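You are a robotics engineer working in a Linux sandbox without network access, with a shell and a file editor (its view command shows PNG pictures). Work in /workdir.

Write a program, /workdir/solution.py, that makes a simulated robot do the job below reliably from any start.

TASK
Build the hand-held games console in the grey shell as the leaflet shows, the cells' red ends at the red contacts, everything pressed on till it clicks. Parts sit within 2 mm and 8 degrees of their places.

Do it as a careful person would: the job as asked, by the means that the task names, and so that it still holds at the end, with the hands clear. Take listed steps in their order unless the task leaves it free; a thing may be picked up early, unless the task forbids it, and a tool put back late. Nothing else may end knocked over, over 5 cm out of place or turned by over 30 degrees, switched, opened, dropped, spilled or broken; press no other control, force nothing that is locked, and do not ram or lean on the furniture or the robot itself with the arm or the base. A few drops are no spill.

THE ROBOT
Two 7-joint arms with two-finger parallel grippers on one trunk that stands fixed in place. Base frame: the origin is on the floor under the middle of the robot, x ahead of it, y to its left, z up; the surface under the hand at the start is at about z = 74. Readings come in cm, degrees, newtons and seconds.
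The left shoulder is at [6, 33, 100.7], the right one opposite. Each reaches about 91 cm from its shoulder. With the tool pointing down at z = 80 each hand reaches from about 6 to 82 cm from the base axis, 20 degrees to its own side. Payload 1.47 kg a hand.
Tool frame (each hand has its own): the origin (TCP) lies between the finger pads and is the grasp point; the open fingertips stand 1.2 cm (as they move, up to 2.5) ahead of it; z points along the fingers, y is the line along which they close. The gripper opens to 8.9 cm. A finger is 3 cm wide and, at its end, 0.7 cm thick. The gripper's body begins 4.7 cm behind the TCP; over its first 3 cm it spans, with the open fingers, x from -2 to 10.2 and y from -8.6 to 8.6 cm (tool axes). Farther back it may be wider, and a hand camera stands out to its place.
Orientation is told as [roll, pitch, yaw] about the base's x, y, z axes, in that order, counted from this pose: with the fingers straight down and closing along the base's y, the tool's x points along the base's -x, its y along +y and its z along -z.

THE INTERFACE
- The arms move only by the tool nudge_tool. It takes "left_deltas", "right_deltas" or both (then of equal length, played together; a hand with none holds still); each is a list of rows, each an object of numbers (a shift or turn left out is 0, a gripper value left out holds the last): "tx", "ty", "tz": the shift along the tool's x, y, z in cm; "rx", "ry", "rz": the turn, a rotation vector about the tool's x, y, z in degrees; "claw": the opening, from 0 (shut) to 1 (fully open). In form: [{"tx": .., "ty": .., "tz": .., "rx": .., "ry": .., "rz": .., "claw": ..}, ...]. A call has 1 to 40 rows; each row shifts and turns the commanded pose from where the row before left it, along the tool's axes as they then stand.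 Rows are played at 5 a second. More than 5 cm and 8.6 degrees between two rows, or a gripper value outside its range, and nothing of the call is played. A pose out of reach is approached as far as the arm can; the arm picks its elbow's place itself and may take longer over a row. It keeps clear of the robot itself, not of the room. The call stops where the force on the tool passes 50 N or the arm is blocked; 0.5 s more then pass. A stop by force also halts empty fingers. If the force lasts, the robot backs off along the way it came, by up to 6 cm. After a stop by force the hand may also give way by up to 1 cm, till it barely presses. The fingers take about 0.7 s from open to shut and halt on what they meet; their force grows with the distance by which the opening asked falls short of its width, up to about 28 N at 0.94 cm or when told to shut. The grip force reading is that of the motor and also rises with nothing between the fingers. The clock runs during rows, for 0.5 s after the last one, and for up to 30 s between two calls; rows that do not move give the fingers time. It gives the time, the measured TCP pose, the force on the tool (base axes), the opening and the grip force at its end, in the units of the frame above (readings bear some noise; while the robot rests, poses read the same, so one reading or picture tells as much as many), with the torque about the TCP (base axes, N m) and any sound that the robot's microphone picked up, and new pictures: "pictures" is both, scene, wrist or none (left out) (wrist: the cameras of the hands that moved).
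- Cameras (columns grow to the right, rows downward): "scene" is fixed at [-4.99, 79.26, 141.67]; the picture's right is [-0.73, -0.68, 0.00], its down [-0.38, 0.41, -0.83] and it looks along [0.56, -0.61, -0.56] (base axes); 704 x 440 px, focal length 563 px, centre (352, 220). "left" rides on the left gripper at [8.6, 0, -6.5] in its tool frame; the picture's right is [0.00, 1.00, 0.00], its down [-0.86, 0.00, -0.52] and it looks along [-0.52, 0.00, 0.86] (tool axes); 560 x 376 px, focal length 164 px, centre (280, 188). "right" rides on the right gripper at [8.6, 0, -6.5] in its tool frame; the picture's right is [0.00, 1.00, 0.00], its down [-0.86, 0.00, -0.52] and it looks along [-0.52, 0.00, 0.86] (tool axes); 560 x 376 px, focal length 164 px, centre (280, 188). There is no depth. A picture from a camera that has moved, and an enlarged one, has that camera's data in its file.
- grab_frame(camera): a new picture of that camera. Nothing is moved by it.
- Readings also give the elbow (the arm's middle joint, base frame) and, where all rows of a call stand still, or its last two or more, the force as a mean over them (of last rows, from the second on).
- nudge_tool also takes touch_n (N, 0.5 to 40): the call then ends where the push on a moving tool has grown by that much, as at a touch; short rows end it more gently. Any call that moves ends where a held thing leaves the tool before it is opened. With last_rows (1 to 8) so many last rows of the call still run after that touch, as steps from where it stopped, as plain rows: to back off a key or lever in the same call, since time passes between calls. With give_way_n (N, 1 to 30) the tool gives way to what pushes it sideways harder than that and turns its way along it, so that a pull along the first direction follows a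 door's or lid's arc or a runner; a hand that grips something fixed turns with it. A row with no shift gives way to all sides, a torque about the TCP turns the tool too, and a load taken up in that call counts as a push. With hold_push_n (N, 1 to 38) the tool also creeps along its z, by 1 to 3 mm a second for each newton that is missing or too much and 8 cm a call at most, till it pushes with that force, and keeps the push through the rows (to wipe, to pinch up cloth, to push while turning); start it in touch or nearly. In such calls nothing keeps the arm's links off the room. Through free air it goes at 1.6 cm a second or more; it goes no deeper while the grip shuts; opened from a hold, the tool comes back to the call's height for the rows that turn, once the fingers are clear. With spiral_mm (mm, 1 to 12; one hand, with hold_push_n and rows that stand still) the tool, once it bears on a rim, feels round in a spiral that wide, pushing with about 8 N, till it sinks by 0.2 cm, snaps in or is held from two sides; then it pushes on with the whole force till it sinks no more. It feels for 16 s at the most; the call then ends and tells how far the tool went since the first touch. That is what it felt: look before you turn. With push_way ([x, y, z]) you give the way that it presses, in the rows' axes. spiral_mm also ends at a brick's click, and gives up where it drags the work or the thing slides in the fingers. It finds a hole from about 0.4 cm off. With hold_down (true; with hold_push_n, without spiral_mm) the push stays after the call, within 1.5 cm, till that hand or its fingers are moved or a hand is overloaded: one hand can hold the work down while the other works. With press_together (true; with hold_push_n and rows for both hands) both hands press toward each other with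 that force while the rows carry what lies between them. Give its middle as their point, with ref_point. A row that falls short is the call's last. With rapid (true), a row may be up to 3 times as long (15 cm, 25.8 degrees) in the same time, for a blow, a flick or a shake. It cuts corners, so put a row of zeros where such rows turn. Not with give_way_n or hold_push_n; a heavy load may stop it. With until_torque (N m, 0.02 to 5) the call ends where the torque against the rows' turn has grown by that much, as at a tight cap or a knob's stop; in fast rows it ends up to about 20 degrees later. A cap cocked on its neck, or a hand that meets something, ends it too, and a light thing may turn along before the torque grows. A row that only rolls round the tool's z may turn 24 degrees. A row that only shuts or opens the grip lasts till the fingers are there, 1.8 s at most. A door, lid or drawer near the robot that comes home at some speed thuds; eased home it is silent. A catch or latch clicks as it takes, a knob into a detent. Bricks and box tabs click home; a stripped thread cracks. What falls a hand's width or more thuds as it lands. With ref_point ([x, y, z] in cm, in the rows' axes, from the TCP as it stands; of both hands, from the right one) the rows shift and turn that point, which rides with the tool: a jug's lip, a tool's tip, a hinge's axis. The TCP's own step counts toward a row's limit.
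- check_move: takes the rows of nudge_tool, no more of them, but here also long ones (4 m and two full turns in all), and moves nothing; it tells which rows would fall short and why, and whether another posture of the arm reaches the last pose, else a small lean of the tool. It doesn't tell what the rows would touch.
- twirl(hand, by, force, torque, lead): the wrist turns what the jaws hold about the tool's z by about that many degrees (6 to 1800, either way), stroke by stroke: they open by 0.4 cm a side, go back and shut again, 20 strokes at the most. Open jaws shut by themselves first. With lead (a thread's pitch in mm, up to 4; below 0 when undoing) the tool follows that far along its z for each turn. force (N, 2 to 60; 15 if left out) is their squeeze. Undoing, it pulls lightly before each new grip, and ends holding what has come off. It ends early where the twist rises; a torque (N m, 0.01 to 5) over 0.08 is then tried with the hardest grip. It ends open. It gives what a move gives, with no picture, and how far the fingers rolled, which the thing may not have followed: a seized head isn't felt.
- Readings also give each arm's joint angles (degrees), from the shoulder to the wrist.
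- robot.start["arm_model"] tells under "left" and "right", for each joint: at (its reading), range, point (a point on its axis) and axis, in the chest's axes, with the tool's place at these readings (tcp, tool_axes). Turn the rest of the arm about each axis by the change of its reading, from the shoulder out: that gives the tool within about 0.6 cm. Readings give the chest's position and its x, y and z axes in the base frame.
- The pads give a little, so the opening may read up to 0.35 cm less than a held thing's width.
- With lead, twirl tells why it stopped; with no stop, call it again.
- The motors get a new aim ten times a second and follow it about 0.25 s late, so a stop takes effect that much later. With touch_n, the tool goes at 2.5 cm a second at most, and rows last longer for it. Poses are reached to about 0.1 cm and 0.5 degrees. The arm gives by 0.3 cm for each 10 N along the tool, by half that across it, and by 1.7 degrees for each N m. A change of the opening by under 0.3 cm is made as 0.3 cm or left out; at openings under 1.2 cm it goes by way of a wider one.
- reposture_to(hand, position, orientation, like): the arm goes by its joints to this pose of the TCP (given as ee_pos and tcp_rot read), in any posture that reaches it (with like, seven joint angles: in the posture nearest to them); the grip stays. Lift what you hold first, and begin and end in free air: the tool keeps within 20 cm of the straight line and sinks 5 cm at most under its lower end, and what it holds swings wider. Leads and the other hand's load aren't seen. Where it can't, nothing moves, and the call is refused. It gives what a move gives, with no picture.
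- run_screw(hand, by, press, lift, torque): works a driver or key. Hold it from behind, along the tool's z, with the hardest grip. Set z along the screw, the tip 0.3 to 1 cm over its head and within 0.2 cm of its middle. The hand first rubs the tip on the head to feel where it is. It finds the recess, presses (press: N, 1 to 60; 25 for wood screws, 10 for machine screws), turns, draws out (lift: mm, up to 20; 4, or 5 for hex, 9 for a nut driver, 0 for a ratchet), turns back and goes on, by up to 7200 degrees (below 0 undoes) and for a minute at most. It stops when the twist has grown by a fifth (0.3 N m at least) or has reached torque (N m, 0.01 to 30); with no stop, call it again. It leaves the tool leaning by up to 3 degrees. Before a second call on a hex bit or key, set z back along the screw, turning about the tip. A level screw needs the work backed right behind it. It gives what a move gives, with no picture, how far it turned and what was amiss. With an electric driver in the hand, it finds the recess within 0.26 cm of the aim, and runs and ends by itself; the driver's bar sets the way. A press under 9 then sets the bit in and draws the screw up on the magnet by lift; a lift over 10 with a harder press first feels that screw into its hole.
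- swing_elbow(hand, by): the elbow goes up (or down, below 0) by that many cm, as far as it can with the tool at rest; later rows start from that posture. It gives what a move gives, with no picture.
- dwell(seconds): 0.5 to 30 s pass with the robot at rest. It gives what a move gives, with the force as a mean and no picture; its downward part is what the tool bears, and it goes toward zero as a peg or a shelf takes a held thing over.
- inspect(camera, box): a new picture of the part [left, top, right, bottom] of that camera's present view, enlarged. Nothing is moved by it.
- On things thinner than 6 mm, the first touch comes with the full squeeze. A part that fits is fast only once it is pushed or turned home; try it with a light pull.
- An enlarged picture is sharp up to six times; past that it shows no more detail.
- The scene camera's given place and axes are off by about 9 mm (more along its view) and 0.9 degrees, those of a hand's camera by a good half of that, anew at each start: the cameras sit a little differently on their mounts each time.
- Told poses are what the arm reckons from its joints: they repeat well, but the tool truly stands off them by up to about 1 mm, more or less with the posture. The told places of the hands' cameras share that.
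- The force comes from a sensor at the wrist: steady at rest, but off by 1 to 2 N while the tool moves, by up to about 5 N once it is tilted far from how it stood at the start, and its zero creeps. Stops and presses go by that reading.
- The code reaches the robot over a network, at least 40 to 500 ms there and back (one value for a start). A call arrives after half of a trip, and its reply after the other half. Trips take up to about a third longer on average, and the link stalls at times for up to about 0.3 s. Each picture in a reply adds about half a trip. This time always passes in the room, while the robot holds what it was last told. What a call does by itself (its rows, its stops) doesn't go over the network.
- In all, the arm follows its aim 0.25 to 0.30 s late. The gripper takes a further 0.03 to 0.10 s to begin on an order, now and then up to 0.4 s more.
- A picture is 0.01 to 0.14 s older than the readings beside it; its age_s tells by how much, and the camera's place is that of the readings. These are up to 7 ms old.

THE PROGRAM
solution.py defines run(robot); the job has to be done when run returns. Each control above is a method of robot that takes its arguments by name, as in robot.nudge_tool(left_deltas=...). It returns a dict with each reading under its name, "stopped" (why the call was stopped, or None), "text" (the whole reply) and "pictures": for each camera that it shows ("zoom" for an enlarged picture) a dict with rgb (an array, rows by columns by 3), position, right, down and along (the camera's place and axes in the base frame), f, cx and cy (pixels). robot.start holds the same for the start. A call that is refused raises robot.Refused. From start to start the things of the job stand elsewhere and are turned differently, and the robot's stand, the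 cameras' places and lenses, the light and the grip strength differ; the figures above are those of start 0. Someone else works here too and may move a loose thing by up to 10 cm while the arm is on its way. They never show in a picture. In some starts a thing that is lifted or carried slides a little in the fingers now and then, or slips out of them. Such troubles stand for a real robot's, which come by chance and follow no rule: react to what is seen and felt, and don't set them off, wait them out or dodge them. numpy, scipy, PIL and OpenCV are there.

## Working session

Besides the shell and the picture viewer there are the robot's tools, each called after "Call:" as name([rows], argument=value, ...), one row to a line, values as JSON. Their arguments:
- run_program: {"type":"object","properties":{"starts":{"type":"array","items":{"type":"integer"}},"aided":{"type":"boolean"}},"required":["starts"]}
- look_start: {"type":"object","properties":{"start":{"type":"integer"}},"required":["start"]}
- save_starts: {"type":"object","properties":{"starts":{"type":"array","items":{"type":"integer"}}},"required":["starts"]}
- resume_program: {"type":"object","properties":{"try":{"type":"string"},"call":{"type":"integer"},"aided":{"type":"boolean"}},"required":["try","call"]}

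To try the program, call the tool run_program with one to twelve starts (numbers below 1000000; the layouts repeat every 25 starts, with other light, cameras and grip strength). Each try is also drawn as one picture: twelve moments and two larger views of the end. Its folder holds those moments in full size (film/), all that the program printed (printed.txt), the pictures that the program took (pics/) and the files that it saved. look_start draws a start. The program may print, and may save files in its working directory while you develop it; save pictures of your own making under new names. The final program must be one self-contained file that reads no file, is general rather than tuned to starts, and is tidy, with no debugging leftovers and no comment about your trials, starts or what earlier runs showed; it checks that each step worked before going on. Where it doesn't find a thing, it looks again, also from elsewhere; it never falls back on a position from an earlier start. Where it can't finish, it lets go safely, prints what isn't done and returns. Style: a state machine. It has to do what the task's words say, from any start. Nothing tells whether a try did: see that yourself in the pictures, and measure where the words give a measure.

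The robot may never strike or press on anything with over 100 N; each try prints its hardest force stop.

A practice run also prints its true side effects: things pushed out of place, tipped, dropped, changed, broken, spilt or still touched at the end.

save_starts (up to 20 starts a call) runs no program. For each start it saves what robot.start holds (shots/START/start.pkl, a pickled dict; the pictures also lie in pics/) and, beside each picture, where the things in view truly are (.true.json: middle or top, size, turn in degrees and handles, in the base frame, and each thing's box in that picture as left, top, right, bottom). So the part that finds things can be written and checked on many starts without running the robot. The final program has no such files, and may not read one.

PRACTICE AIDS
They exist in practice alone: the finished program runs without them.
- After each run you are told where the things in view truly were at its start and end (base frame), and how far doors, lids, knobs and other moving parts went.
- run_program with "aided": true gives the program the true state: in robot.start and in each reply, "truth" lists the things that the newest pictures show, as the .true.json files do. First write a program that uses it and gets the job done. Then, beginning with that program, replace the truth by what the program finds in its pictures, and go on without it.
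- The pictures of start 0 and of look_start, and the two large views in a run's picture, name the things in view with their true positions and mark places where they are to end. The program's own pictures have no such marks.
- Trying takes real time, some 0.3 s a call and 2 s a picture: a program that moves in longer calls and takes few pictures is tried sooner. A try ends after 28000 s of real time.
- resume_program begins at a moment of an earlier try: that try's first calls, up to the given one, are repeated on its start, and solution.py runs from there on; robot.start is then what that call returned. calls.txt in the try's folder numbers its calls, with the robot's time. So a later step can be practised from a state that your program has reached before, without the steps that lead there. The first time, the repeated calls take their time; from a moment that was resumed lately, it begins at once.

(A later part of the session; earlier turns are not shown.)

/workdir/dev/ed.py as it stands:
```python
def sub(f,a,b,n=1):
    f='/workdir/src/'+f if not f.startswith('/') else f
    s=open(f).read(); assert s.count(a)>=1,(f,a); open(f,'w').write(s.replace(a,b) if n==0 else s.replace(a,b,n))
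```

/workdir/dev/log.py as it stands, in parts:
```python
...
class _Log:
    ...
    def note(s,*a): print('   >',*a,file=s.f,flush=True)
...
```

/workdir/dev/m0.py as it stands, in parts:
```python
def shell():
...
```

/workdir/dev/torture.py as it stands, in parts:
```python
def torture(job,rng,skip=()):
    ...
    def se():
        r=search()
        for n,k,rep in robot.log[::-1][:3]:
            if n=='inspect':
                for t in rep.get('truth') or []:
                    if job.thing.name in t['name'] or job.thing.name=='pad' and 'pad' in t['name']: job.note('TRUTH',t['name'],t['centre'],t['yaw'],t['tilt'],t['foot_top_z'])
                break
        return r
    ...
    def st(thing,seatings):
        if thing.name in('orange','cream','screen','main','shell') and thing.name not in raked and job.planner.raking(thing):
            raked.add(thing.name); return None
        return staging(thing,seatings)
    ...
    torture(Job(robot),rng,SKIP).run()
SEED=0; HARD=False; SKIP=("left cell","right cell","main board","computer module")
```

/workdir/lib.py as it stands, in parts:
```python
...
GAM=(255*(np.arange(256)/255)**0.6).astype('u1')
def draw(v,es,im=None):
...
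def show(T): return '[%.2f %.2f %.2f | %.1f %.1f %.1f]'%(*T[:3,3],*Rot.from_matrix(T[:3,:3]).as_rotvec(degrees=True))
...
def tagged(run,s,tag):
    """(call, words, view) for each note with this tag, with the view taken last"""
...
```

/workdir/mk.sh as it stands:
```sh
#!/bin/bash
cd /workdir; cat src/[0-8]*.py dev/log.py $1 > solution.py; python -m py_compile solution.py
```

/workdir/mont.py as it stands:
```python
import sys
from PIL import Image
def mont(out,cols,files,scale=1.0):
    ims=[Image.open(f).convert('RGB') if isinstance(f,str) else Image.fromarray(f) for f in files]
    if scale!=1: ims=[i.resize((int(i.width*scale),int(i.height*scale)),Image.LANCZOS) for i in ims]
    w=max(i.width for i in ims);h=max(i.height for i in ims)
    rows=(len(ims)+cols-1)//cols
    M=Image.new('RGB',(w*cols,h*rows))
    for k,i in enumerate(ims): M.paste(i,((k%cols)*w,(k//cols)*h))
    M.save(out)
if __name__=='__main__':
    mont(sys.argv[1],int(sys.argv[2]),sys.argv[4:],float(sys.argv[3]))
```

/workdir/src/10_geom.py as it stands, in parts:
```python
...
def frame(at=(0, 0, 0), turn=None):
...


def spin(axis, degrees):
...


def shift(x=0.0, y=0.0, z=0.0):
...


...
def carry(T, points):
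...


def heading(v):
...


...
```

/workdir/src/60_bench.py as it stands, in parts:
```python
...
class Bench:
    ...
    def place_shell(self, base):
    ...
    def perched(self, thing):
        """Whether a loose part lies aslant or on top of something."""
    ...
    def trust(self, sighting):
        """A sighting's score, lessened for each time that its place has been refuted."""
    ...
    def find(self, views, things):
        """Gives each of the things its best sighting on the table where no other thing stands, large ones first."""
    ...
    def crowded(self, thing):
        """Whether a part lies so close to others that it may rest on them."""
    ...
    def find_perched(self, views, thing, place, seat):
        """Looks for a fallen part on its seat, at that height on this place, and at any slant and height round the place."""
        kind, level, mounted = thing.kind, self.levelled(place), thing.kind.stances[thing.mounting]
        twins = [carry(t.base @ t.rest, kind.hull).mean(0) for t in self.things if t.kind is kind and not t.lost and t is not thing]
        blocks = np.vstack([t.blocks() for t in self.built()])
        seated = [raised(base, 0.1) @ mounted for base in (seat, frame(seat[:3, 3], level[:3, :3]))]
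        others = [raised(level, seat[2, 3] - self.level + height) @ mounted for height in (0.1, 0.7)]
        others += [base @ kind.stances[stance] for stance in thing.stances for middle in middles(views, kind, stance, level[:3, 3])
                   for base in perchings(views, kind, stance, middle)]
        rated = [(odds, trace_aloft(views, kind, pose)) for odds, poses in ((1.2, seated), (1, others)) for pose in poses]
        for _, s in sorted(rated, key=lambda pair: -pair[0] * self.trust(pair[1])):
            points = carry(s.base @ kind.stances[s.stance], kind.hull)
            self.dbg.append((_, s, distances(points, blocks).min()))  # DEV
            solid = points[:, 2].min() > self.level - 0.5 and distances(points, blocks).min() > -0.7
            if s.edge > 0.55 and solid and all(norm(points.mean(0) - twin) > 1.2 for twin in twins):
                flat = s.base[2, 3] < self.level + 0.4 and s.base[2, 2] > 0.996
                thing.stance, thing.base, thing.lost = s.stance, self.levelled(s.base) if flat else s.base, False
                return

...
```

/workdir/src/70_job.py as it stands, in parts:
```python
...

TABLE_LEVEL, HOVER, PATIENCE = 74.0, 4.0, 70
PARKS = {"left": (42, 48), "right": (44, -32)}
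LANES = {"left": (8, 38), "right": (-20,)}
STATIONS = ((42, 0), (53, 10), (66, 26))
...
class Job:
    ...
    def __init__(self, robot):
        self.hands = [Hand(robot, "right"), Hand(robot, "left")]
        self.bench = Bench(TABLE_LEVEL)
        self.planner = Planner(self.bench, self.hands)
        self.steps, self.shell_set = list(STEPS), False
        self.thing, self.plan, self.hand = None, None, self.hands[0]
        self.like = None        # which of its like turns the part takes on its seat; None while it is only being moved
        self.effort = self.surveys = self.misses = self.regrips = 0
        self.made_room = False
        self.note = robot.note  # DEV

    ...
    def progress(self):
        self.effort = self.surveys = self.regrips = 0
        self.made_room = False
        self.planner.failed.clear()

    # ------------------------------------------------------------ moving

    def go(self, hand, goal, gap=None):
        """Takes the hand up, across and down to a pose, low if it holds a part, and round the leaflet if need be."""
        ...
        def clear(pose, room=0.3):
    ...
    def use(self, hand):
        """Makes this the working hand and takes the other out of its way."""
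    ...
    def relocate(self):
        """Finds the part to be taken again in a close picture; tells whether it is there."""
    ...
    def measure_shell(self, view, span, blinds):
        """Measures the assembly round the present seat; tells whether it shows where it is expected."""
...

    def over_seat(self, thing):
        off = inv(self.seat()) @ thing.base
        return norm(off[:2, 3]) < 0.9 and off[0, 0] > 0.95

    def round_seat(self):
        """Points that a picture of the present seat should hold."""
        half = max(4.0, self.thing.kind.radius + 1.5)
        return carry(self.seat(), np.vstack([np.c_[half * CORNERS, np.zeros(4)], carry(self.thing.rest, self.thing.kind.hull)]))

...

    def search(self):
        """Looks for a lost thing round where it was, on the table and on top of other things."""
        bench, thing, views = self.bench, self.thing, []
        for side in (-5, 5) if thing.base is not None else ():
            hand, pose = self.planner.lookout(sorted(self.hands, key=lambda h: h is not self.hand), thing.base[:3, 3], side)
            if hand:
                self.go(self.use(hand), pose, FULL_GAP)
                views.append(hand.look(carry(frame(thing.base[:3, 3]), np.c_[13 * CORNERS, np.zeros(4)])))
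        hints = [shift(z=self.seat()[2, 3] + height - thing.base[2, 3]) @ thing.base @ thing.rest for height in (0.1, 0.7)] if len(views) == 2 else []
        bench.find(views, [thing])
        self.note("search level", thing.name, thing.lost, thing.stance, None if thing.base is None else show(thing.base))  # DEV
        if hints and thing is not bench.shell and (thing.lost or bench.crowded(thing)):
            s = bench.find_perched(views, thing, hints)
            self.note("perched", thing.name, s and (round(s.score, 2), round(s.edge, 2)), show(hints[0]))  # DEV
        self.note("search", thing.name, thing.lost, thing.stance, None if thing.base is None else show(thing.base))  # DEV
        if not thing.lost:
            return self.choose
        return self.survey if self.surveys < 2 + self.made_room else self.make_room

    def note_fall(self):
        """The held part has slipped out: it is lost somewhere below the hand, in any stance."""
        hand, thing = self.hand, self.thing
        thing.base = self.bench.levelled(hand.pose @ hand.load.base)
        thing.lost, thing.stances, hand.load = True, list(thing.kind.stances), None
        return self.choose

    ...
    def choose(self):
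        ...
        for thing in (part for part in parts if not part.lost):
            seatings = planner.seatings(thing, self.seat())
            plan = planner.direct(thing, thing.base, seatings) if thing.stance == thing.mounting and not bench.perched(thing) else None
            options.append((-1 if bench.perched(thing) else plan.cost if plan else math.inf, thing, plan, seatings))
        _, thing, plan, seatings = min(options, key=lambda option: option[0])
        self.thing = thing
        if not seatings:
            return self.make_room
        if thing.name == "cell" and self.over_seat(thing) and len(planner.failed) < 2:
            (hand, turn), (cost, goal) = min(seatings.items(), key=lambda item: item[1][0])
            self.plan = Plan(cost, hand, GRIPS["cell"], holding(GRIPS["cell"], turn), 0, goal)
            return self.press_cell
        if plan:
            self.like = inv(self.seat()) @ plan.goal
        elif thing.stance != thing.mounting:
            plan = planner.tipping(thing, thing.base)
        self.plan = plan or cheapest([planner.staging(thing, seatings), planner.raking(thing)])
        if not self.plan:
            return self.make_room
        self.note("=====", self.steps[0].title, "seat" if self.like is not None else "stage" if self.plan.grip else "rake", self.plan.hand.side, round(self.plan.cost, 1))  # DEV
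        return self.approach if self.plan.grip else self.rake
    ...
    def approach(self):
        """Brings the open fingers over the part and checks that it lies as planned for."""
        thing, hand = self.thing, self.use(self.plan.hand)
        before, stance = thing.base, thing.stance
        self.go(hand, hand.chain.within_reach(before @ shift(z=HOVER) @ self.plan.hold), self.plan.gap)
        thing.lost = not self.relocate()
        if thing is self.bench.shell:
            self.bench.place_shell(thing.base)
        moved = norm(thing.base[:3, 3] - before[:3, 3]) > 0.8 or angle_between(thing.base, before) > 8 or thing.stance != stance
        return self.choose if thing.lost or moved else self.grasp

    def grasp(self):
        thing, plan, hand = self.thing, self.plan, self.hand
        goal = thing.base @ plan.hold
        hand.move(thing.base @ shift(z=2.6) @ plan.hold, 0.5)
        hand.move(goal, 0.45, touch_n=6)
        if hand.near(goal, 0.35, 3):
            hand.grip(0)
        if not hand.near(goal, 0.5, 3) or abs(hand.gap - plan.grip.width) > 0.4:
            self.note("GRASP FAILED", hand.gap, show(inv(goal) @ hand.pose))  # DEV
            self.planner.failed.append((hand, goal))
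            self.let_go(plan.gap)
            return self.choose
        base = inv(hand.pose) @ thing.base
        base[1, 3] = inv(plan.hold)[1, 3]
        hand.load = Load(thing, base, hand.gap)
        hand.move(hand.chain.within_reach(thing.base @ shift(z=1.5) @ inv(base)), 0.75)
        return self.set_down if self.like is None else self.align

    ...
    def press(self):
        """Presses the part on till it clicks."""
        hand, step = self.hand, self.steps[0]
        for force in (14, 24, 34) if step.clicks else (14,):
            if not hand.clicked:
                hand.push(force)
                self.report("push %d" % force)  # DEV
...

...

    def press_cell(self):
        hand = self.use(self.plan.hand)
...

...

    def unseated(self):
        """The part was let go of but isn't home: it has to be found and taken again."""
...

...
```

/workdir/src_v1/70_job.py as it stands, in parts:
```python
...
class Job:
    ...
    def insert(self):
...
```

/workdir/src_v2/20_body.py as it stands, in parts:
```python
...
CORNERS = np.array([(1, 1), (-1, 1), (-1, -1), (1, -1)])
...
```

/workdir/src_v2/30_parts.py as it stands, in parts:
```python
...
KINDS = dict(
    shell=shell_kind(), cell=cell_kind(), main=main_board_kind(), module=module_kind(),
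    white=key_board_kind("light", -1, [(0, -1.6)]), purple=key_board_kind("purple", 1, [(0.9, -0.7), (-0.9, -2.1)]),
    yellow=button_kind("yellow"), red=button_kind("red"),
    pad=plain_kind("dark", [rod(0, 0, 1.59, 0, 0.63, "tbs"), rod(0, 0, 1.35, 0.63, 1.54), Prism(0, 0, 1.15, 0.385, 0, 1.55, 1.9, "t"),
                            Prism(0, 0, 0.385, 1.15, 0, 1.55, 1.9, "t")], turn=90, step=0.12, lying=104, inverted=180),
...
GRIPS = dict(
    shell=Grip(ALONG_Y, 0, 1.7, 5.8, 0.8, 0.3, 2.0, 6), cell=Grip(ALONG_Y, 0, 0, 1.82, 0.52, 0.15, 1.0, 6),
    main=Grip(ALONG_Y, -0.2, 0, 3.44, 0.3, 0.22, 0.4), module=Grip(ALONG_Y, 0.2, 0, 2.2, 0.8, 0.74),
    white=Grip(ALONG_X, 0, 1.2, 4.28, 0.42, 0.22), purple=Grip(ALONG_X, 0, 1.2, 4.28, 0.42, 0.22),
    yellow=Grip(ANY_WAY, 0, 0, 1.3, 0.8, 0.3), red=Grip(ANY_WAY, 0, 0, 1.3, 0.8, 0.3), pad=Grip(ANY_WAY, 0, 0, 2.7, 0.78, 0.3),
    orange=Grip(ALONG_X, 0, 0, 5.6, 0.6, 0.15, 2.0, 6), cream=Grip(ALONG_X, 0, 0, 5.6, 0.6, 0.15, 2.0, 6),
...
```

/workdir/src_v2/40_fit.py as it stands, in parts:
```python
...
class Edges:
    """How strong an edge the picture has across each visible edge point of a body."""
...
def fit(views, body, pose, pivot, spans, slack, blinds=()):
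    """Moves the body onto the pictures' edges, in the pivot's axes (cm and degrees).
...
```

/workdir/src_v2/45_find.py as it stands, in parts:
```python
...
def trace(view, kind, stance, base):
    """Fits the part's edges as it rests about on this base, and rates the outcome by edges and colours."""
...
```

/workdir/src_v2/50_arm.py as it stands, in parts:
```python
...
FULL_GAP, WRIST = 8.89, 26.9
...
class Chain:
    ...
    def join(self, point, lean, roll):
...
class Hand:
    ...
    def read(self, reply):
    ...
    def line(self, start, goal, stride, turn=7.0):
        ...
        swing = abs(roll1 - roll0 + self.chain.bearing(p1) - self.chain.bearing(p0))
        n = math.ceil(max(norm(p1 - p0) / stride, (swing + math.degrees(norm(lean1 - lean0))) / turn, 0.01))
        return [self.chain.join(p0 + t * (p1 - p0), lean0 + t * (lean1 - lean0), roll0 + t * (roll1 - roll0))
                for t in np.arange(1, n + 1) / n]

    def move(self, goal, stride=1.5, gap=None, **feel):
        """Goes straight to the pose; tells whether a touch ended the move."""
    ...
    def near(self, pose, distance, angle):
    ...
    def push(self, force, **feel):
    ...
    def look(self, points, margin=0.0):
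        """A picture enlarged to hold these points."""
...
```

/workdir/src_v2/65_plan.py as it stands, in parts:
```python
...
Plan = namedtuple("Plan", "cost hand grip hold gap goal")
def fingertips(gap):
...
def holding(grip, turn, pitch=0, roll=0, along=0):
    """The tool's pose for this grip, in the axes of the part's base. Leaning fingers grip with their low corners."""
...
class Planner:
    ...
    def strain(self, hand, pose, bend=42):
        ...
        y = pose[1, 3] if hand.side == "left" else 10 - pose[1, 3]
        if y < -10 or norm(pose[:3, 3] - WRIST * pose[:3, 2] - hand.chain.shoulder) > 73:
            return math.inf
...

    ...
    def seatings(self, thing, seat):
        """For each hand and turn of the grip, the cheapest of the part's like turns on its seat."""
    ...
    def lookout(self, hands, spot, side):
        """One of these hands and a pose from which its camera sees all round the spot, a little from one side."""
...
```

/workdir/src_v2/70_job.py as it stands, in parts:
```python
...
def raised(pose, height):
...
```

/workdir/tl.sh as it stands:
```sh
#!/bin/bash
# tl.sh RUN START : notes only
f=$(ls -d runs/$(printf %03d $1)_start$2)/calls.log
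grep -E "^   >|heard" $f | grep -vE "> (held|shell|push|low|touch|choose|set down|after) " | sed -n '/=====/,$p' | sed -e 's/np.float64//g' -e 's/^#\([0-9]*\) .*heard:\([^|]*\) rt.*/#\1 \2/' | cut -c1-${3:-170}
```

```bash
cd /workdir; python - <<'EOF'
import sys; sys.path.insert(0,'dev')
from ed import sub
B='60_bench.py'; J='70_job.py'
sub(B,"            if s.edge > 0.55 and solid and","            if s.edge > 0.55 and self.trust(s) > 0.3 and solid and")
s=open('src/'+J).read()
def swap(first,nxt,new):
    global s
    a=s.index(first); b=s.index(nxt,a); s=s[:a]+new+s[b:]
swap("    def search(self):","    def note_fall",'''    def search(self):
        """Looks for a lost thing round where it was and then round the shell, on the table and on top of other things."""
        bench, thing = self.bench, self.thing
        for place in [t.base for t in dict.fromkeys((thing, bench.shell)) if t.base is not None]:
            views = []
            for side in (-5, 5):
                hand, pose = self.planner.lookout(sorted(self.hands, key=lambda h: h is not self.hand), place[:3, 3], side)
                if hand:
                    self.go(self.use(hand), pose, FULL_GAP)
                    views.append(hand.look(carry(frame(place[:3, 3]), np.c_[13 * CORNERS, np.zeros(4)])))
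            bench.find(views, [thing])
            self.note("search level", thing.name, thing.lost, thing.stance, None if thing.base is None else show(thing.base))  # DEV
            if len(views) == 2 and thing is not bench.shell and (thing.lost or bench.crowded(thing)):
                bench.find_perched(views, thing, place, self.seat())
            self.note("search", thing.name, thing.lost, thing.stance, None if thing.base is None else show(thing.base))  # DEV
            if not thing.lost:
                return self.choose
        return self.survey if self.surveys < 2 + self.made_room else self.make_room

''')
swap("    def over_seat(self","    def round_seat",'''    def over_seat(self, thing):
        """Whether a loose part lies so squarely on the present seat that it only needs pressing."""
        off, period = inv(self.seat()) @ thing.base, thing.kind.period(thing.stance)
        shifted, turned = (0.9, 18) if thing.name == "cell" else (0.3, 6)
        askew = period and (heading(off[:3, 0]) + turned) % period > 2 * turned
        return thing.stance == thing.mounting and norm(off[:2, 3]) < shifted and off[2, 2] > math.cos(math.radians(turned + 4)) and not askew

''')
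s=s.replace('''        if thing.name == "cell" and self.over_seat(thing) and len(planner.failed) < 2:
            (hand, turn), (cost, goal) = min(seatings.items(), key=lambda item: item[1][0])
            self.plan = Plan(cost, hand, GRIPS["cell"], holding(GRIPS["cell"], turn), 0, goal)
            return self.press_cell
''','''        if self.steps[0].clicks and self.over_seat(thing) and self.presses < 2:
            (hand, turn), (cost, goal) = min(seatings.items(), key=lambda item: item[1][0])
            self.plan = Plan(cost, hand, GRIPS[thing.name], holding(GRIPS[thing.name], turn), 0, goal)
            return self.press_loose
''')
s=s.replace("self.effort = self.surveys = self.misses = self.regrips = 0","self.effort = self.surveys = self.misses = self.regrips = self.presses = 0")
s=s.replace("        self.planner.failed.clear()\n","        self.planner.failed.clear()\n        self.bench.refuted.clear()\n")
s=s.replace("        self.effort = self.surveys = self.regrips = 0\n","        self.effort = self.surveys = self.regrips = self.presses = 0\n")
s=s.replace("        return self.press_cell\n","        return self.press_loose\n")
swap("    def press_cell(self):","    def unseated",'''    def press_loose(self):
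        """Presses a part that lies on its seat home with the fingertips."""
        hand, thing, plan = self.use(self.plan.hand), self.thing, self.plan
        top = carry(thing.rest, thing.kind.body.top_face)[:, 2].max()
        grip = plan.grip._replace(width=plan.grip.width - 2.2 if plan.grip.width > 4 else 0, tip=top)
        tool = plan.goal @ holding(grip, heading(-plan.hold[:3, 0]))
        self.go(hand, raised(tool, 2.4), grip.width)
        hand.clicked = False
        touched = hand.move(raised(tool, -0.3), 0.25, touch_n=3) and hand.pose[2, 3] < tool[2, 3] + 1
        self.note("touch", show(inv(tool) @ hand.pose))  # DEV
        for force in PRESSES if touched else ():
            if not hand.clicked:
                hand.push(force)
                self.note("push %d" % force, show(inv(tool) @ hand.pose))  # DEV
        home = hand.clicked and hand.pose[2, 3] < tool[2, 3] + 0.25
        hand.move(raised(hand.pose, 3.5), 0.7)
        self.presses += 1
        return self.check if home else self.unseated

    def check(self):
        """Looks at the part on its seat. One that has clicked is home; a board has to show squarely on its pins."""
        thing, bench = self.thing, self.bench
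        if not self.steps[0].clicks:
            view, seat = self.hand.look(self.round_seat(), 0.5), self.seat()
            found = fit([view], thing.kind.body, seat @ thing.rest, seat, (0.5, 0.5, 0, 0, 0, 3), (0.5, 0.5, 0, 0, 0, 3))
            self.note("after", round(found.score, 2), found.count, show(inv(seat) @ found.pose))  # DEV
            if not self.on_pins(found):
                self.measure_shell(view, 0.5, [(thing.kind.body, found.pose)])
            if not self.on_pins(found):
                return self.unseated
        thing.fixed = inv(bench.shell.base) @ self.seat()
        bench.place_shell(bench.shell.base)
        self.steps.pop(0)
        self.progress()
        return self.choose

''')
s=s.replace('''    def round_seat(self):''','''    def on_pins(self, found):
        off = inv(self.seat()) @ found.pose
        return found.score > 0.33 and norm(off[:2, 3]) < 0.2 and abs(heading(off[:3, 0])) < 2

    def round_seat(self):''')
s=s.replace("for force in (14, 24, 34) if step.clicks else (14,):","for force in PRESSES if step.clicks else PRESSES[:1]:")
s=s.replace("TABLE_LEVEL, HOVER, PATIENCE = 74.0, 4.0, 70\n","TABLE_LEVEL, HOVER, PATIENCE = 74.0, 4.0, 70\nPRESSES = (14, 24, 34)\n")
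s=s.replace("        top = carry(thing.rest, thing.kind.body.top_face)[:, 2].max()\n","        top = carry(thing.rest, thing.kind.hull)[:, 2].max()\n")
s=s.replace('''        thing.lost = not self.relocate()
''','''        thing.lost = not self.relocate()
        self.bench.refuted += [before[:3, 3]] * thing.lost
''')
s=s.replace('''        goal = thing.base @ plan.hold
        hand.move(thing.base @ shift(z=2.6) @ plan.hold, 0.5)
        hand.move(goal, 0.45, touch_n=6)
        if hand.near(goal, 0.35, 3):
            hand.grip(0)
        if not hand.near(goal, 0.5, 3) or''','''        goal, doubt = thing.base @ plan.hold, 0.25 * self.bench.perched(thing)
        hand.move(thing.base @ shift(z=2.6) @ plan.hold, 0.5)
        hand.move(raised(goal, -doubt), 0.45, touch_n=6)
        if hand.near(goal, 0.35 + doubt, 3):
            hand.grip(0)
        if not hand.near(goal, 0.5 + doubt, 3) or''')
open('src/'+J,'w').write(s)
sub('50_arm.py','''        n = math.ceil(max(norm(p1 - p0) / stride, (swing + math.degrees(norm(lean1 - lean0))) / turn, 0.01))
        return [self.chain.join(p0 + t * (p1 - p0), lean0 + t * (lean1 - lean0), roll0 + t * (roll1 - roll0))
                for t in np.arange(1, n + 1) / n]
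''','''        least = math.ceil(max(norm(p1 - p0) / stride, (swing + math.degrees(norm(lean1 - lean0))) / turn, 0.01))
        for n in (least, 2 * least, 4 * least):
            poses = [self.chain.join(p0 + t * (p1 - p0), lean0 + t * (lean1 - lean0), roll0 + t * (roll1 - roll0))
                     for t in np.arange(1, n + 1) / n]
            if max(map(angle_between, [start, *poses], poses)) < 1.2 * turn:
                break
        return poses
''')
sub('65_plan.py',"        if y < -10 or norm(","        if y < -10 or pose[0, 3] < 20 or norm(")
sub('/workdir/dev/torture.py',"if job.thing.name in t['name'] or","if job.thing.name in t['name'] and 'rest' not in t['name'] or")
EOF
grep -n "def unseated" -A8 src/70_job.py
```

```text
463:    def unseated(self):
464-        """The part was let go of but isn't home: it has to be found and taken again."""
465-        self.note("UNSEATED")  # DEV
466-        self.planner.failed.append((self.hand, self.hand.pose))
467-        self.thing.base, self.thing.lost = self.seat(), True
468-        return self.choose
469-
470-    # ------------------------------------------------------------ states: ending
471-
```

```bash
cd /workdir; python - <<'EOF'
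import sys; sys.path.insert(0,'dev')
from ed import sub
J='70_job.py'
sub(J,'''        """Looks at the part on its seat. One that has clicked is home; a board has to show squarely on its pins."""''','''        """A part that has clicked is home; a board has to show squarely on its pins."""''')
sub(J,'''        self.presses += 1
''','''        self.presses += 1
        self.bench.refuted += [self.seat()[:3, 3]] * (not touched)
''')
sub('/workdir/dev/torture.py','SEED=0; HARD=False; SKIP=("left cell","right cell","main board","computer module")','SEED=1; HARD=False; SKIP=("left cell","white key board")')
sub('/workdir/dev/torture.py',"        if thing.name in('orange','cream','screen','main','shell') and","        if False and")
EOF
./mk.sh dev/torture.py
```

```text
(no output)
```

Call:
run_program(starts=[27,30,33,26], aided=true)

```text
start 27: the program ran to its end; ended at 581 s after 311 calls; force stops 0; side effects: none; picture: runs/016_start27/film.png
truly, at the start (base frame, cm): grey console shell middle [69.1, 7.0, 75.4], turned 162.0 degrees; green main board middle [67.7, 22.8, 74.4], turned -43.0 degrees; white key board middle [47.7, 17.5, 75.3], turned -135.0 degrees; purple key board middle [51.5, -0.6, 75.3], turned -6.0 degrees; teal lithium cell middle [66.1, 40.9, 74.9], turned -179.0 degrees; teal lithium cell middle [57.1, 29.3, 75.3], turned -88.0 degrees; blue computer module middle [80.7, -25.2, 74.7], turned 148.0 degrees; black direction pad middle [74.7, 34.5, 74.9], turned 141.0 degrees; red button middle [47.1, -8.5, 74.7], turned 172.0 degrees; yellow button middle [44.6, -19.7, 74.7], turned -92.0 degrees; orange grip cover middle [82.8, 33.9, 75.0], turned 179.0 degrees; cream grip cover middle [65.9, -24.1,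 75.0], turned 48.0 degrees; black screen cover middle [65.0, -10.0, 75.0], turned 105.0 degrees; grey thumb cap middle [48.8, 33.1, 74.8], turned 166.0 degrees; grey thumb cap middle [56.2, -12.7, 74.8], turned -104.0 degrees; cream cell rest middle [57.0, 31.5, 74.5], turned -88.0 degrees
truly, at the end (base frame, cm): grey console shell middle [39.3, 0.9, 75.4], turned 79.0 degrees; green main board middle [37.6, 1.3, 76.7], turned 79.0 degrees; white key board middle [47.7, 17.5, 75.3], turned -135.0 degrees; purple key board middle [51.5, -0.6, 75.3], turned -6.0 degrees; teal lithium cell middle [37.6, -7.4, 75.2], turned 78.0 degrees; teal lithium cell middle [40.9, 9.3, 75.2], turned 78.0 degrees; blue computer module middle [52.1, -20.1, 74.7], turned 120.0 degrees; black direction pad middle [74.7, 34.5, 74.9], turned 141.0 degrees; red button middle [47.1, -8.5, 74.7], turned 172.0 degrees; yellow button middle [44.6, -19.7, 74.7], turned -92.0 degrees; orange grip cover middle [82.8, 33.9, 75.0], turned 179.0 degrees; cream grip cover middle [65.9, -24.1, 75.0], turned 48.0 degrees; black screen cover middle [65.0, -10.0, 75.0], turned 105.0 degrees; grey thumb cap middle [48.8, 33.1, 74.8], turned 166.0 degrees; grey thumb cap middle [56.2, -12.7, 74.8], turned -104.0 degrees; cream cell rest middle [57.0, 31.5, 74.5], turned -88.0 degrees
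Not done: computer module, white key board, purple key board, yellow button, red button, direction pad, orange grip cover, cream grip cover, screen cover, left thumb cap, right thumb cap

start 30: the program ran to its end; ended at 1150 s after 667 calls; force stops 0; side effects: none; picture: runs/016_start30/film.png
truly, at the start (base frame, cm): grey console shell middle [55.6, 14.8, 75.4], turned 172.0 degrees; green main board middle [64.0, 30.0, 74.4], turned -75.0 degrees; white key board middle [59.1, -1.3, 75.3], turned -155.0 degrees; purple key board middle [50.8, -26.5, 75.3], turned 171.0 degrees; teal lithium cell middle [38.6, 38.5, 74.9], turned 78.0 degrees; teal lithium cell middle [37.4, 28.5, 74.9], turned -77.0 degrees; blue computer module middle [42.5, 1.3, 74.7], turned -121.0 degrees; black direction pad middle [48.8, 28.5, 74.9], turned -58.0 degrees; red button middle [65.8, -8.2, 74.7], turned -25.0 degrees; yellow button middle [69.7, -9.5, 74.7], turned -156.0 degrees; orange grip cover middle [69.7, 50.4, 75.0], turned 18.0 degrees; cream grip cover middle [47.4, -9.8, 75.0], turned 163.0 degrees; black screen cover middle [70.2, 0.5, 75.0], turned -78.0 degrees; grey thumb cap middle [67.6, 39.6, 74.8], turned 15.0 degrees; grey thumb cap middle [59.5, -34.0, 74.8], turned -130.0 degrees; cream cell rest middle [53.8, 37.0, 74.5], turned -90.0 degrees
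truly, at the end (base frame, cm): grey console shell middle [43.6, -24.1, 75.4], turned 180.0 degrees; green main board middle [43.5, -25.8, 76.7], turned 180.0 degrees; white key board middle [52.0, -24.2, 77.6], turned 180.0 degrees; purple key board middle [35.0, -24.1, 77.6], turned 180.0 degrees; teal lithium cell middle [35.1, -24.0, 75.2], turned 179.0 degrees; teal lithium cell middle [52.1, -24.2, 75.2], turned -180.0 degrees; blue computer module middle [43.5, -25.8, 77.2], turned 180.0 degrees; black direction pad middle [52.0, -22.6, 77.7], turned -90.0 degrees; red button middle [34.1, -23.4, 77.7], turned -30.0 degrees; yellow button middle [35.9, -22.0, 77.7], turned 15.0 degrees; orange grip cover middle [52.1, -24.2, 77.3], turned 180.0 degrees; cream grip cover middle [47.4, -9.8, 75.0], turned 163.0 degrees; black screen cover middle [70.2, 0.5, 75.0], turned -78.0 degrees; grey thumb cap middle [67.6, 39.6, 74.8], turned 15.0 degrees; grey thumb cap middle [59.5, -34.0, 74.8], turned -130.0 degrees; cream cell rest middle [53.8, 37.0, 74.5], turned -90.0 degrees
Not done: orange grip cover, cream grip cover, screen cover, left thumb cap, right thumb cap

start 33: the program ran to its end; ended at 1395 s after 804 calls; force stops 0; side effects: none; picture: runs/016_start33/film.png
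truly, at the start (base frame, cm): grey console shell middle [61.2, 6.6, 75.4], turned -89.0 degrees; green main board middle [66.6, 25.5, 74.4], turned -51.0 degrees; white key board middle [73.5, 7.4, 75.3], turned -15.0 degrees; purple key board middle [44.9, -10.7, 75.3], turned -138.0 degrees; teal lithium cell middle [58.2, 42.3, 75.3], turned -90.0 degrees; teal lithium cell middle [53.5, 27.1, 74.9], turned 146.0 degrees; blue computer module middle [66.8, -10.3, 74.7], turned 160.0 degrees; black direction pad middle [39.6, 25.6, 74.9], turned -94.0 degrees; red button middle [47.4, 8.7, 74.7], turned -146.0 degrees; yellow button middle [52.8, 15.7, 74.7], turned -127.0 degrees; orange grip cover middle [84.1, 39.8, 75.0], turned -48.0 degrees; cream grip cover middle [63.6, -27.2, 75.0], turned 135.0 degrees; black screen cover middle [47.2, -27.8, 75.0], turned -141.0 degrees; grey thumb cap middle [73.2, -5.3, 74.8], turned -7.0 degrees; grey thumb cap middle [80.8, -17.4, 74.8], turned -68.0 degrees; cream cell rest middle [58.2, 40.1, 74.5], turned -90.0 degrees
truly, at the end (base frame, cm): grey console shell middle [42.3, 4.0, 75.4], turned 1.0 degrees; green main board middle [42.3, 5.7, 76.7], turned 1.0 degrees; white key board middle [33.8, 3.9, 77.6], turned 1.0 degrees; purple key board middle [50.8, 4.1, 77.6], turned 1.0 degrees; teal lithium cell middle [50.8, 4.2, 75.2], turned 1.0 degrees; teal lithium cell middle [33.8, 3.8, 75.2], turned 1.0 degrees; blue computer module middle [42.3, 5.7, 77.2], turned 1.0 degrees; black direction pad middle [33.8, 2.3, 77.7], turned 1.0 degrees; red button middle [51.7, 3.5, 77.7], turned 29.0 degrees; yellow button middle [49.9, 2.0, 77.7], turned -13.0 degrees; orange grip cover middle [33.8, 3.8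, 77.3], turned 1.0 degrees; cream grip cover middle [50.8, 4.2, 77.3], turned 1.0 degrees; black screen cover middle [42.3, 5.7, 77.3], turned -179.0 degrees; grey thumb cap middle [50.7, 6.3, 79.1], turned -74.0 degrees; grey thumb cap middle [33.7, 6.1, 79.1], turned -126.0 degrees; cream cell rest middle [58.2, 40.2, 74.5], turned -90.0 degrees
The console is built.

start 26: the program ran to its end; ended at 841 s after 502 calls; force stops 0; side effects: none; picture: runs/016_start26/film.png
truly, at the start (base frame, cm): grey console shell middle [65.2, 4.7, 75.4], turned -91.0 degrees; green main board middle [84.1, 43.2, 74.4], turned 137.0 degrees; white key board middle [62.6, 36.0, 75.3], turned 132.0 degrees; purple key board middle [53.7, -4.5, 75.3], turned -93.0 degrees; teal lithium cell middle [55.7, 25.7, 75.3], turned -108.0 degrees; teal lithium cell middle [49.0, 38.3, 74.9], turned -76.0 degrees; blue computer module middle [61.3, -30.1, 74.7], turned -40.0 degrees; black direction pad middle [56.8, 7.6, 74.9], turned -165.0 degrees; red button middle [46.8, -1.6, 74.7], turned -151.0 degrees; yellow button middle [51.4, 9.7, 74.7], turned -101.0 degrees; orange grip cover middle [62.0, 53.2, 75.0], turned -20.0 degrees; cream grip cover middle [64.9, -19.3, 75.0], turned 38.0 degrees; black screen cover middle [50.8, -26.8, 75.0], turned 128.0 degrees; grey thumb cap middle [43.0, 28.6, 74.8], turned 36.0 degrees; grey thumb cap middle [71.4, -32.3, 74.8], turned -29.0 degrees; cream cell rest middle [55.0, 23.6, 74.5], turned -108.0 degrees
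truly, at the end (base frame, cm): grey console shell middle [45.0, 3.9, 75.4], turned -80.0 degrees; green main board middle [46.8, 4.3, 76.7], turned -80.0 degrees; white key board middle [43.6, 12.3, 77.6], turned -80.0 degrees; purple key board middle [46.6, -4.4, 77.6], turned -80.0 degrees; teal lithium cell middle [46.5, -4.4, 75.2], turned 99.0 degrees; teal lithium cell middle [43.6, 12.3, 75.2], turned -80.0 degrees; blue computer module middle [46.8, 4.3, 77.2], turned -80.0 degrees; black direction pad middle [56.8, 7.6, 74.9], turned -165.0 degrees; red button middle [46.0, -3.0, 77.2], turned -170.0 degrees; yellow button middle [44.3, -3.9, 77.7], turned -169.0 degrees; orange grip cover middle [62.0, 53.2, 75.0], turned -20.0 degrees; cream grip cover middle [64.9, -19.3, 75.0], turned 38.0 degrees; black screen cover middle [50.8, -26.8, 75.0], turned 128.0 degrees; grey thumb cap middle [43.0, 28.6, 74.8], turned 36.0 degrees; grey thumb cap middle [71.4, -32.3, 74.8], turned -29.0 degrees; cream cell rest middle [56.2, 23.3, 74.5], turned -114.0 degrees
Not done: red button, direction pad, orange grip cover, cream grip cover, screen cover, left thumb cap, right thumb cap
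```

```bash
cd /workdir; ./tl.sh 16 27 150 | grep -v "search level" | awk '/computer module/{f=1} f' | sed 's/^   > //' | head -60
```

```text
===== computer module stage right 1.5
relocate module [('u', 0.75, 0.64), ('u', 0.63, 0.53), ('u', 0.75, 0.64)] [-0.08 -0.08 0.00 | -0.0 -0.0 0.2]
===== computer module seat right 0.7
relocate module [('u', 0.77, 0.64), ('u', 0.81, 0.67), ('u', 0.81, 0.67), ('u', 0.77, 0.64)] [-0.16 -0.05 0.00 | 0.0 0.0 179.8]
===== computer module seat right 0.8
relocate module [('u', 0.67, 0.63), ('u', 0.78, 0.7), ('u', 0.79, 0.7)] [-0.17 0.05 0.00 | 0.0 0.0 179.9]
===== computer module seat right 0.7
relocate module [('u', 0.76, 0.61), ('u', 0.8, 0.64), ('u', 0.8, 0.64), ('u', 0.76, 0.61)] [-0.18 0.07 0.00 | -0.0 0.0 -179.9]
===== computer module seat right 0.8
relocate module [('u', 0.66, 0.6), ('u', 0.76, 0.62), ('u', 0.76, 0.62)] [-0.19 0.09 0.00 | 0.0 -0.0 179.8]
===== computer module seat right 0.7
relocate module [('u', 0.77, 0.63), ('u', 0.8, 0.67), ('u', 0.8, 0.67), ('u', 0.77, 0.65)] [-0.16 0.07 0.00 | -0.0 -0.0 -179.8]
===== computer module seat right 0.8
relocate module [('u', 0.67, 0.61), ('u', 0.76, 0.61), ('u', 0.76, 0.61)] [-0.15 0.07 0.00 | 0.0 0.0 179.8]
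===== computer module seat right 0.7
relocate module [('u', 0.78, 0.65), ('u', 0.81, 0.66), ('u', 0.81, 0.66), ('u', 0.78, 0.65)] [-0.19 0.08 0.00 | -0.0 -0.0 -179.9]
===== computer module seat right 0.8
relocate module [('u', 0.69, 0.7), ('u', 0.79, 0.72), ('u', 0.79, 0.72)] [-0.20 0.09 0.00 | 0.0 -0.0 180.0]
===== computer module seat right 0.7
relocate module [('u', 0.77, 0.64), ('u', 0.81, 0.67), ('u', 0.81, 0.67), ('u', 0.78, 0.65)] [-0.16 0.07 0.00 | -0.0 0.0 -179.9]
===== computer module seat right 0.8
relocate module [('u', 0.69, 0.68), ('u', 0.79, 0.7), ('u', 0.79, 0.7)] [-0.16 0.07 0.00 | 0.0 -0.0 179.8]
===== computer module seat right 0.7
relocate module [('u', 0.77, 0.62), ('u', 0.8, 0.65), ('u', 0.8, 0.65), ('u', 0.77, 0.64)] [-0.16 0.06 0.00 | -0.0 -0.0 -179.8]
===== computer module seat right 0.8
relocate module [('u', 0.68, 0.66), ('u', 0.78, 0.68), ('u', 0.78, 0.68)] [-0.15 0.04 0.00 | 0.0 0.0 179.9]
===== computer module seat right 0.7
relocate module [('u', 0.77, 0.61), ('u', 0.81, 0.66), ('u', 0.81, 0.66), ('u', 0.77, 0.63)] [-0.16 0.05 0.00 | -0.0 -0.0 -179.9]
===== computer module seat right 0.8
relocate module [('u', 0.66, 0.6), ('u', 0.75, 0.6), ('u', 0.75, 0.6)] [-0.17 0.03 0.00 | -0.0 0.0 -179.9]
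===== computer module seat right 0.7
relocate module [('u', 0.77, 0.64), ('u', 0.8, 0.65), ('u', 0.8, 0.65), ('u', 0.77, 0.64)] [-0.18 0.03 0.00 | 0.0 -0.0 179.9]
===== computer module seat right 0.8
relocate module [('u', 0.67, 0.64), ('u', 0.76, 0.62), ('u', 0.76, 0.62)] [-0.18 0.04 0.00 | 0.0 -0.0 179.9]
===== computer module seat right 0.7
relocate module [('u', 0.78, 0.66), ('u', 0.81, 0.67), ('u', 0.81, 0.67), ('u', 0.78, 0.66)] [-0.15 0.06 0.00 | -0.0 -0.0 -179.9]
===== computer module seat right 0.8
relocate module [('u', 0.67, 0.62), ('u', 0.77, 0.66), ('u', 0.77, 0.66)] [-0.14 0.06 0.00 | 0.0 0.0 179.9]
===== computer module seat right 0.7
relocate module [('u', 0.77, 0.62), ('u', 0.8, 0.66), ('u', 0.81, 0.67), ('u', 0.77, 0.65)] [-0.16 0.07 0.00 | -0.0 0.0 -179.9]
===== computer module seat right 0.8
relocate module [('u', 0.67, 0.62), ('u', 0.78, 0.67), ('u', 0.78, 0.67)] [-0.17 0.07 0.00 | 0.0 0.0 179.8]
===== computer module seat right 0.7
relocate module [('u', 0.77, 0.65), ('u', 0.81, 0.67), ('u', 0.81, 0.67), ('u', 0.77, 0.65)] [-0.17 0.04 0.00 | -0.0 -0.0 -179.8]
===== computer module seat right 0.8
relocate module [('u', 0.67, 0.62), ('u', 0.78, 0.69), ('u', 0.78, 0.69)] [-0.17 0.02 0.00 | 0.0 -0.0 179.9]
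===== computer module seat right 0.7
relocate module [('u', 0.78, 0.64), ('u', 0.81, 0.66), ('u', 0.81, 0.66), ('u', 0.78, 0.65)] [-0.16 0.04 0.00 | -0.0 0.0 -179.9]
===== computer module seat right 0.8
relocate module [('u', 0.68, 0.67), ('u', 0.78, 0.69), ('u', 0.78, 0.69)] [-0.17 0.06 0.00 | 0.0 -0.0 179.9]
===== computer module seat right 0.7
relocate module [('u', 0.77, 0.63), ('u', 0.8, 0.66), ('u', 0.8, 0.66), ('u', 0.77, 0.63)] [-0.18 0.04 0.00 | -0.0 -0.0 -179.9]
===== computer module seat right 0.8
relocate module [('u', 0.67, 0.6), ('u', 0.76, 0.63), ('u', 0.76, 0.63)] [-0.18 0.03 0.00 | 0.0 -0.0 179.9]
===== computer module seat right 0.7
relocate module [('u', 0.77, 0.63), ('u', 0.8, 0.65), ('u', 0.8, 0.65), ('u', 0.77, 0.62)] [-0.19 0.04 0.00 | -0.0 0.0 -179.9]
===== computer module seat right 0.8
relocate module [('u', 0.68, 0.65), ('u', 0.78, 0.68), ('u', 0.78, 0.69)] [-0.16 0.05 0.00 | 0.0 -0.0 179.9]
===== computer module seat right 0.7
relocate module [('u', 0.77, 0.63), ('u', 0.8, 0.65), ('u', 0.8, 0.65), ('u', 0.77, 0.63)] [-0.17 0.03 0.00 | -0.0 -0.0 -179.9]
```

```bash
cd /workdir; ./tl.sh 16 30 150 | grep -v "search level" | awk '/===== orange/{f=1} f' | sed 's/^   > //' | head -50; echo; ./tl.sh 16 26 150 | grep -v "search level" | awk '/TORTURE DROP red/{f=1} f' | sed 's/^   > //' | head -40
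```

```text
===== orange grip cover seat left 0.9
relocate orange [('u', 0.85, 0.7), ('u', 0.69, 0.65), ('u', 0.85, 0.69)] [0.05 -0.14 -0.00 | 0.0 0.0 -0.2]
TORTURE DROP orange grip cover seat [-8.29 -0.23 6.02 | -0.0 0.1 0.2]
DROPPED orange
search orange False upright [50.41 4.41 76.24 | 0.0 0.5 176.5]
TRUTH orange grip cover [50.4, 4.3, 77.4] 177.0 0 [76.4, 78.3]
#573  snap
MISHAP stopped in row 5 (right hand): the held thing left the tool; the commanded pose is now the measured one
UNSEATED
search orange True upright [50.38 4.27 76.30 | 0.0 0.0 176.2]
search orange False upright [51.38 4.92 76.14 | -3.5 -0.4 177.2]
TRUTH orange grip cover [51.3, 4.8, 77.3] 177.0 0 [76.3, 78.2]
===== orange grip cover stage right 0.7
relocate perched orange 0.8
PUT ASIDE [58.00 -18.00 74.00 | -0.0 -0.0 -120.0]
PUT ASIDE [60.00 -18.00 74.00 | -0.0 -0.0 -120.0]
PUT ASIDE [62.00 -18.00 74.00 | -0.0 -0.0 -120.0]
PUT ASIDE [62.00 -20.00 74.00 | -0.0 -0.0 -150.0]
PUT ASIDE [62.00 -18.00 74.00 | -0.0 -0.0 -150.0]
PUT ASIDE [60.00 -18.00 74.00 | -0.0 -0.0 -150.0]
PUT ASIDE [60.00 -20.00 74.00 | -0.0 -0.0 -150.0]
PUT ASIDE [60.00 -22.00 74.00 | -0.0 -0.0 -150.0]
PUT ASIDE [58.00 -22.00 74.00 | -0.0 -0.0 -150.0]
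PUT ASIDE [56.00 -22.00 74.00 | -0.0 -0.0 -150.0]
PUT ASIDE [56.00 -24.00 74.00 | -0.0 -0.0 -150.0]
PUT ASIDE [54.00 -24.00 74.00 | -0.0 -0.0 -150.0]
PUT ASIDE [52.00 -24.00 74.00 | -0.0 -0.0 -150.0]
PUT ASIDE [52.00 -26.00 74.00 | -0.0 -0.0 -150.0]
PUT ASIDE [50.00 -26.00 74.00 | -0.0 -0.0 -150.0]
PUT ASIDE [48.00 -26.00 74.00 | -0.0 -0.0 -150.0]
PUT ASIDE [48.00 -24.00 74.00 | -0.0 -0.0 -150.0]
PUT ASIDE [50.00 -24.00 74.00 | -0.0 -0.0 -150.0]
PUT ASIDE [48.00 -24.00 74.00 | 0.0 0.0 180.0]
PUT ASIDE [46.00 -24.00 74.00 | 0.0 0.0 180.0]
PUT ASIDE [44.00 -26.00 74.00 | 0.0 0.0 180.0]
PUT ASIDE [46.00 -26.00 74.00 | 0.0 0.0 180.0]
PUT ASIDE [48.00 -26.00 74.00 | 0.0 0.0 180.0]
PUT ASIDE [50.00 -24.00 74.00 | 0.0 0.0 180.0]
PUT ASIDE [52.00 -24.00 74.00 | 0.0 0.0 180.0]

TORTURE DROP red button seat [9.24 -0.71 4.38 | 0.4 0.3 134.7]
DROPPED red
search red False lying [35.51 -2.93 76.69 | 6.5 -4.8 111.1]
TRUTH red button [35.4, -3.0, 77.2] -162.0 97 [76.0, 78.4]
MAKE ROOM
===== shell right
relocate shell [('u', 0.83, 0.63), ('u', 0.64, 0.37), ('u', 0.83, 0.63)] [-0.05 -0.07 0.00 | -0.0 0.0 0.9]
search red False lying [46.11 -3.09 76.71 | 0.4 -0.4 103.5]
TRUTH red button [46.0, -3.0, 77.2] -170.0 98 [76.0, 78.4]
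MAKE ROOM
```

```bash
cd /workdir; cat > t.py <<'EOF'
from lib import *
T=[x for x in tagged(16,27,'relocate') if x[1][0]=='module']
ims=[]
K=KINDS['module']
for n,w,v in T[1:3]:
    t=[t for t in v.truth if 'module' in t['name']][0]; print(n,t)
    base=shift(*t['centre'][:2],74)@spin('z',t['yaw'])
    ims.append(GAM[v.rgb])
    for b in (base,base@spin('z',180)):
        s=trace(v,K,'upright',b); print(show(s.base),s.score,s.edge)
        ims.append(draw(v,Edges(v,K.body,s.base,0.3)))
mont('v/a.png',3,ims,0.9)
EOF
python t.py
```

```text
185 {'name': 'blue computer module', 'centre': [52.1, -20.1, 74.7], 'size': [4.0, 3.6, 1.3], 'yaw': 120.0, 'tilt': 0, 'foot_top_z': [74.0, 75.3]}
[52.20 -20.11 74.00 | 0.0 -0.0 119.7] 0.7712082646920075 0.6430670674463423
[52.21 -20.10 74.00 | 0.0 -0.0 -60.4] 0.8126324382858496 0.6684082167671791
189 {'name': 'blue computer module', 'centre': [52.1, -20.1, 74.7], 'size': [4.0, 3.6, 1.3], 'yaw': 120.0, 'tilt': 0, 'foot_top_z': [74.0, 75.3]}
[52.16 -19.93 74.00 | 0.0 -0.0 119.6] 0.7852556931575729 0.7042733249545552
[52.17 -19.94 74.00 | -0.0 -0.0 -60.5] 0.6743314140951007 0.6286729811849648
```

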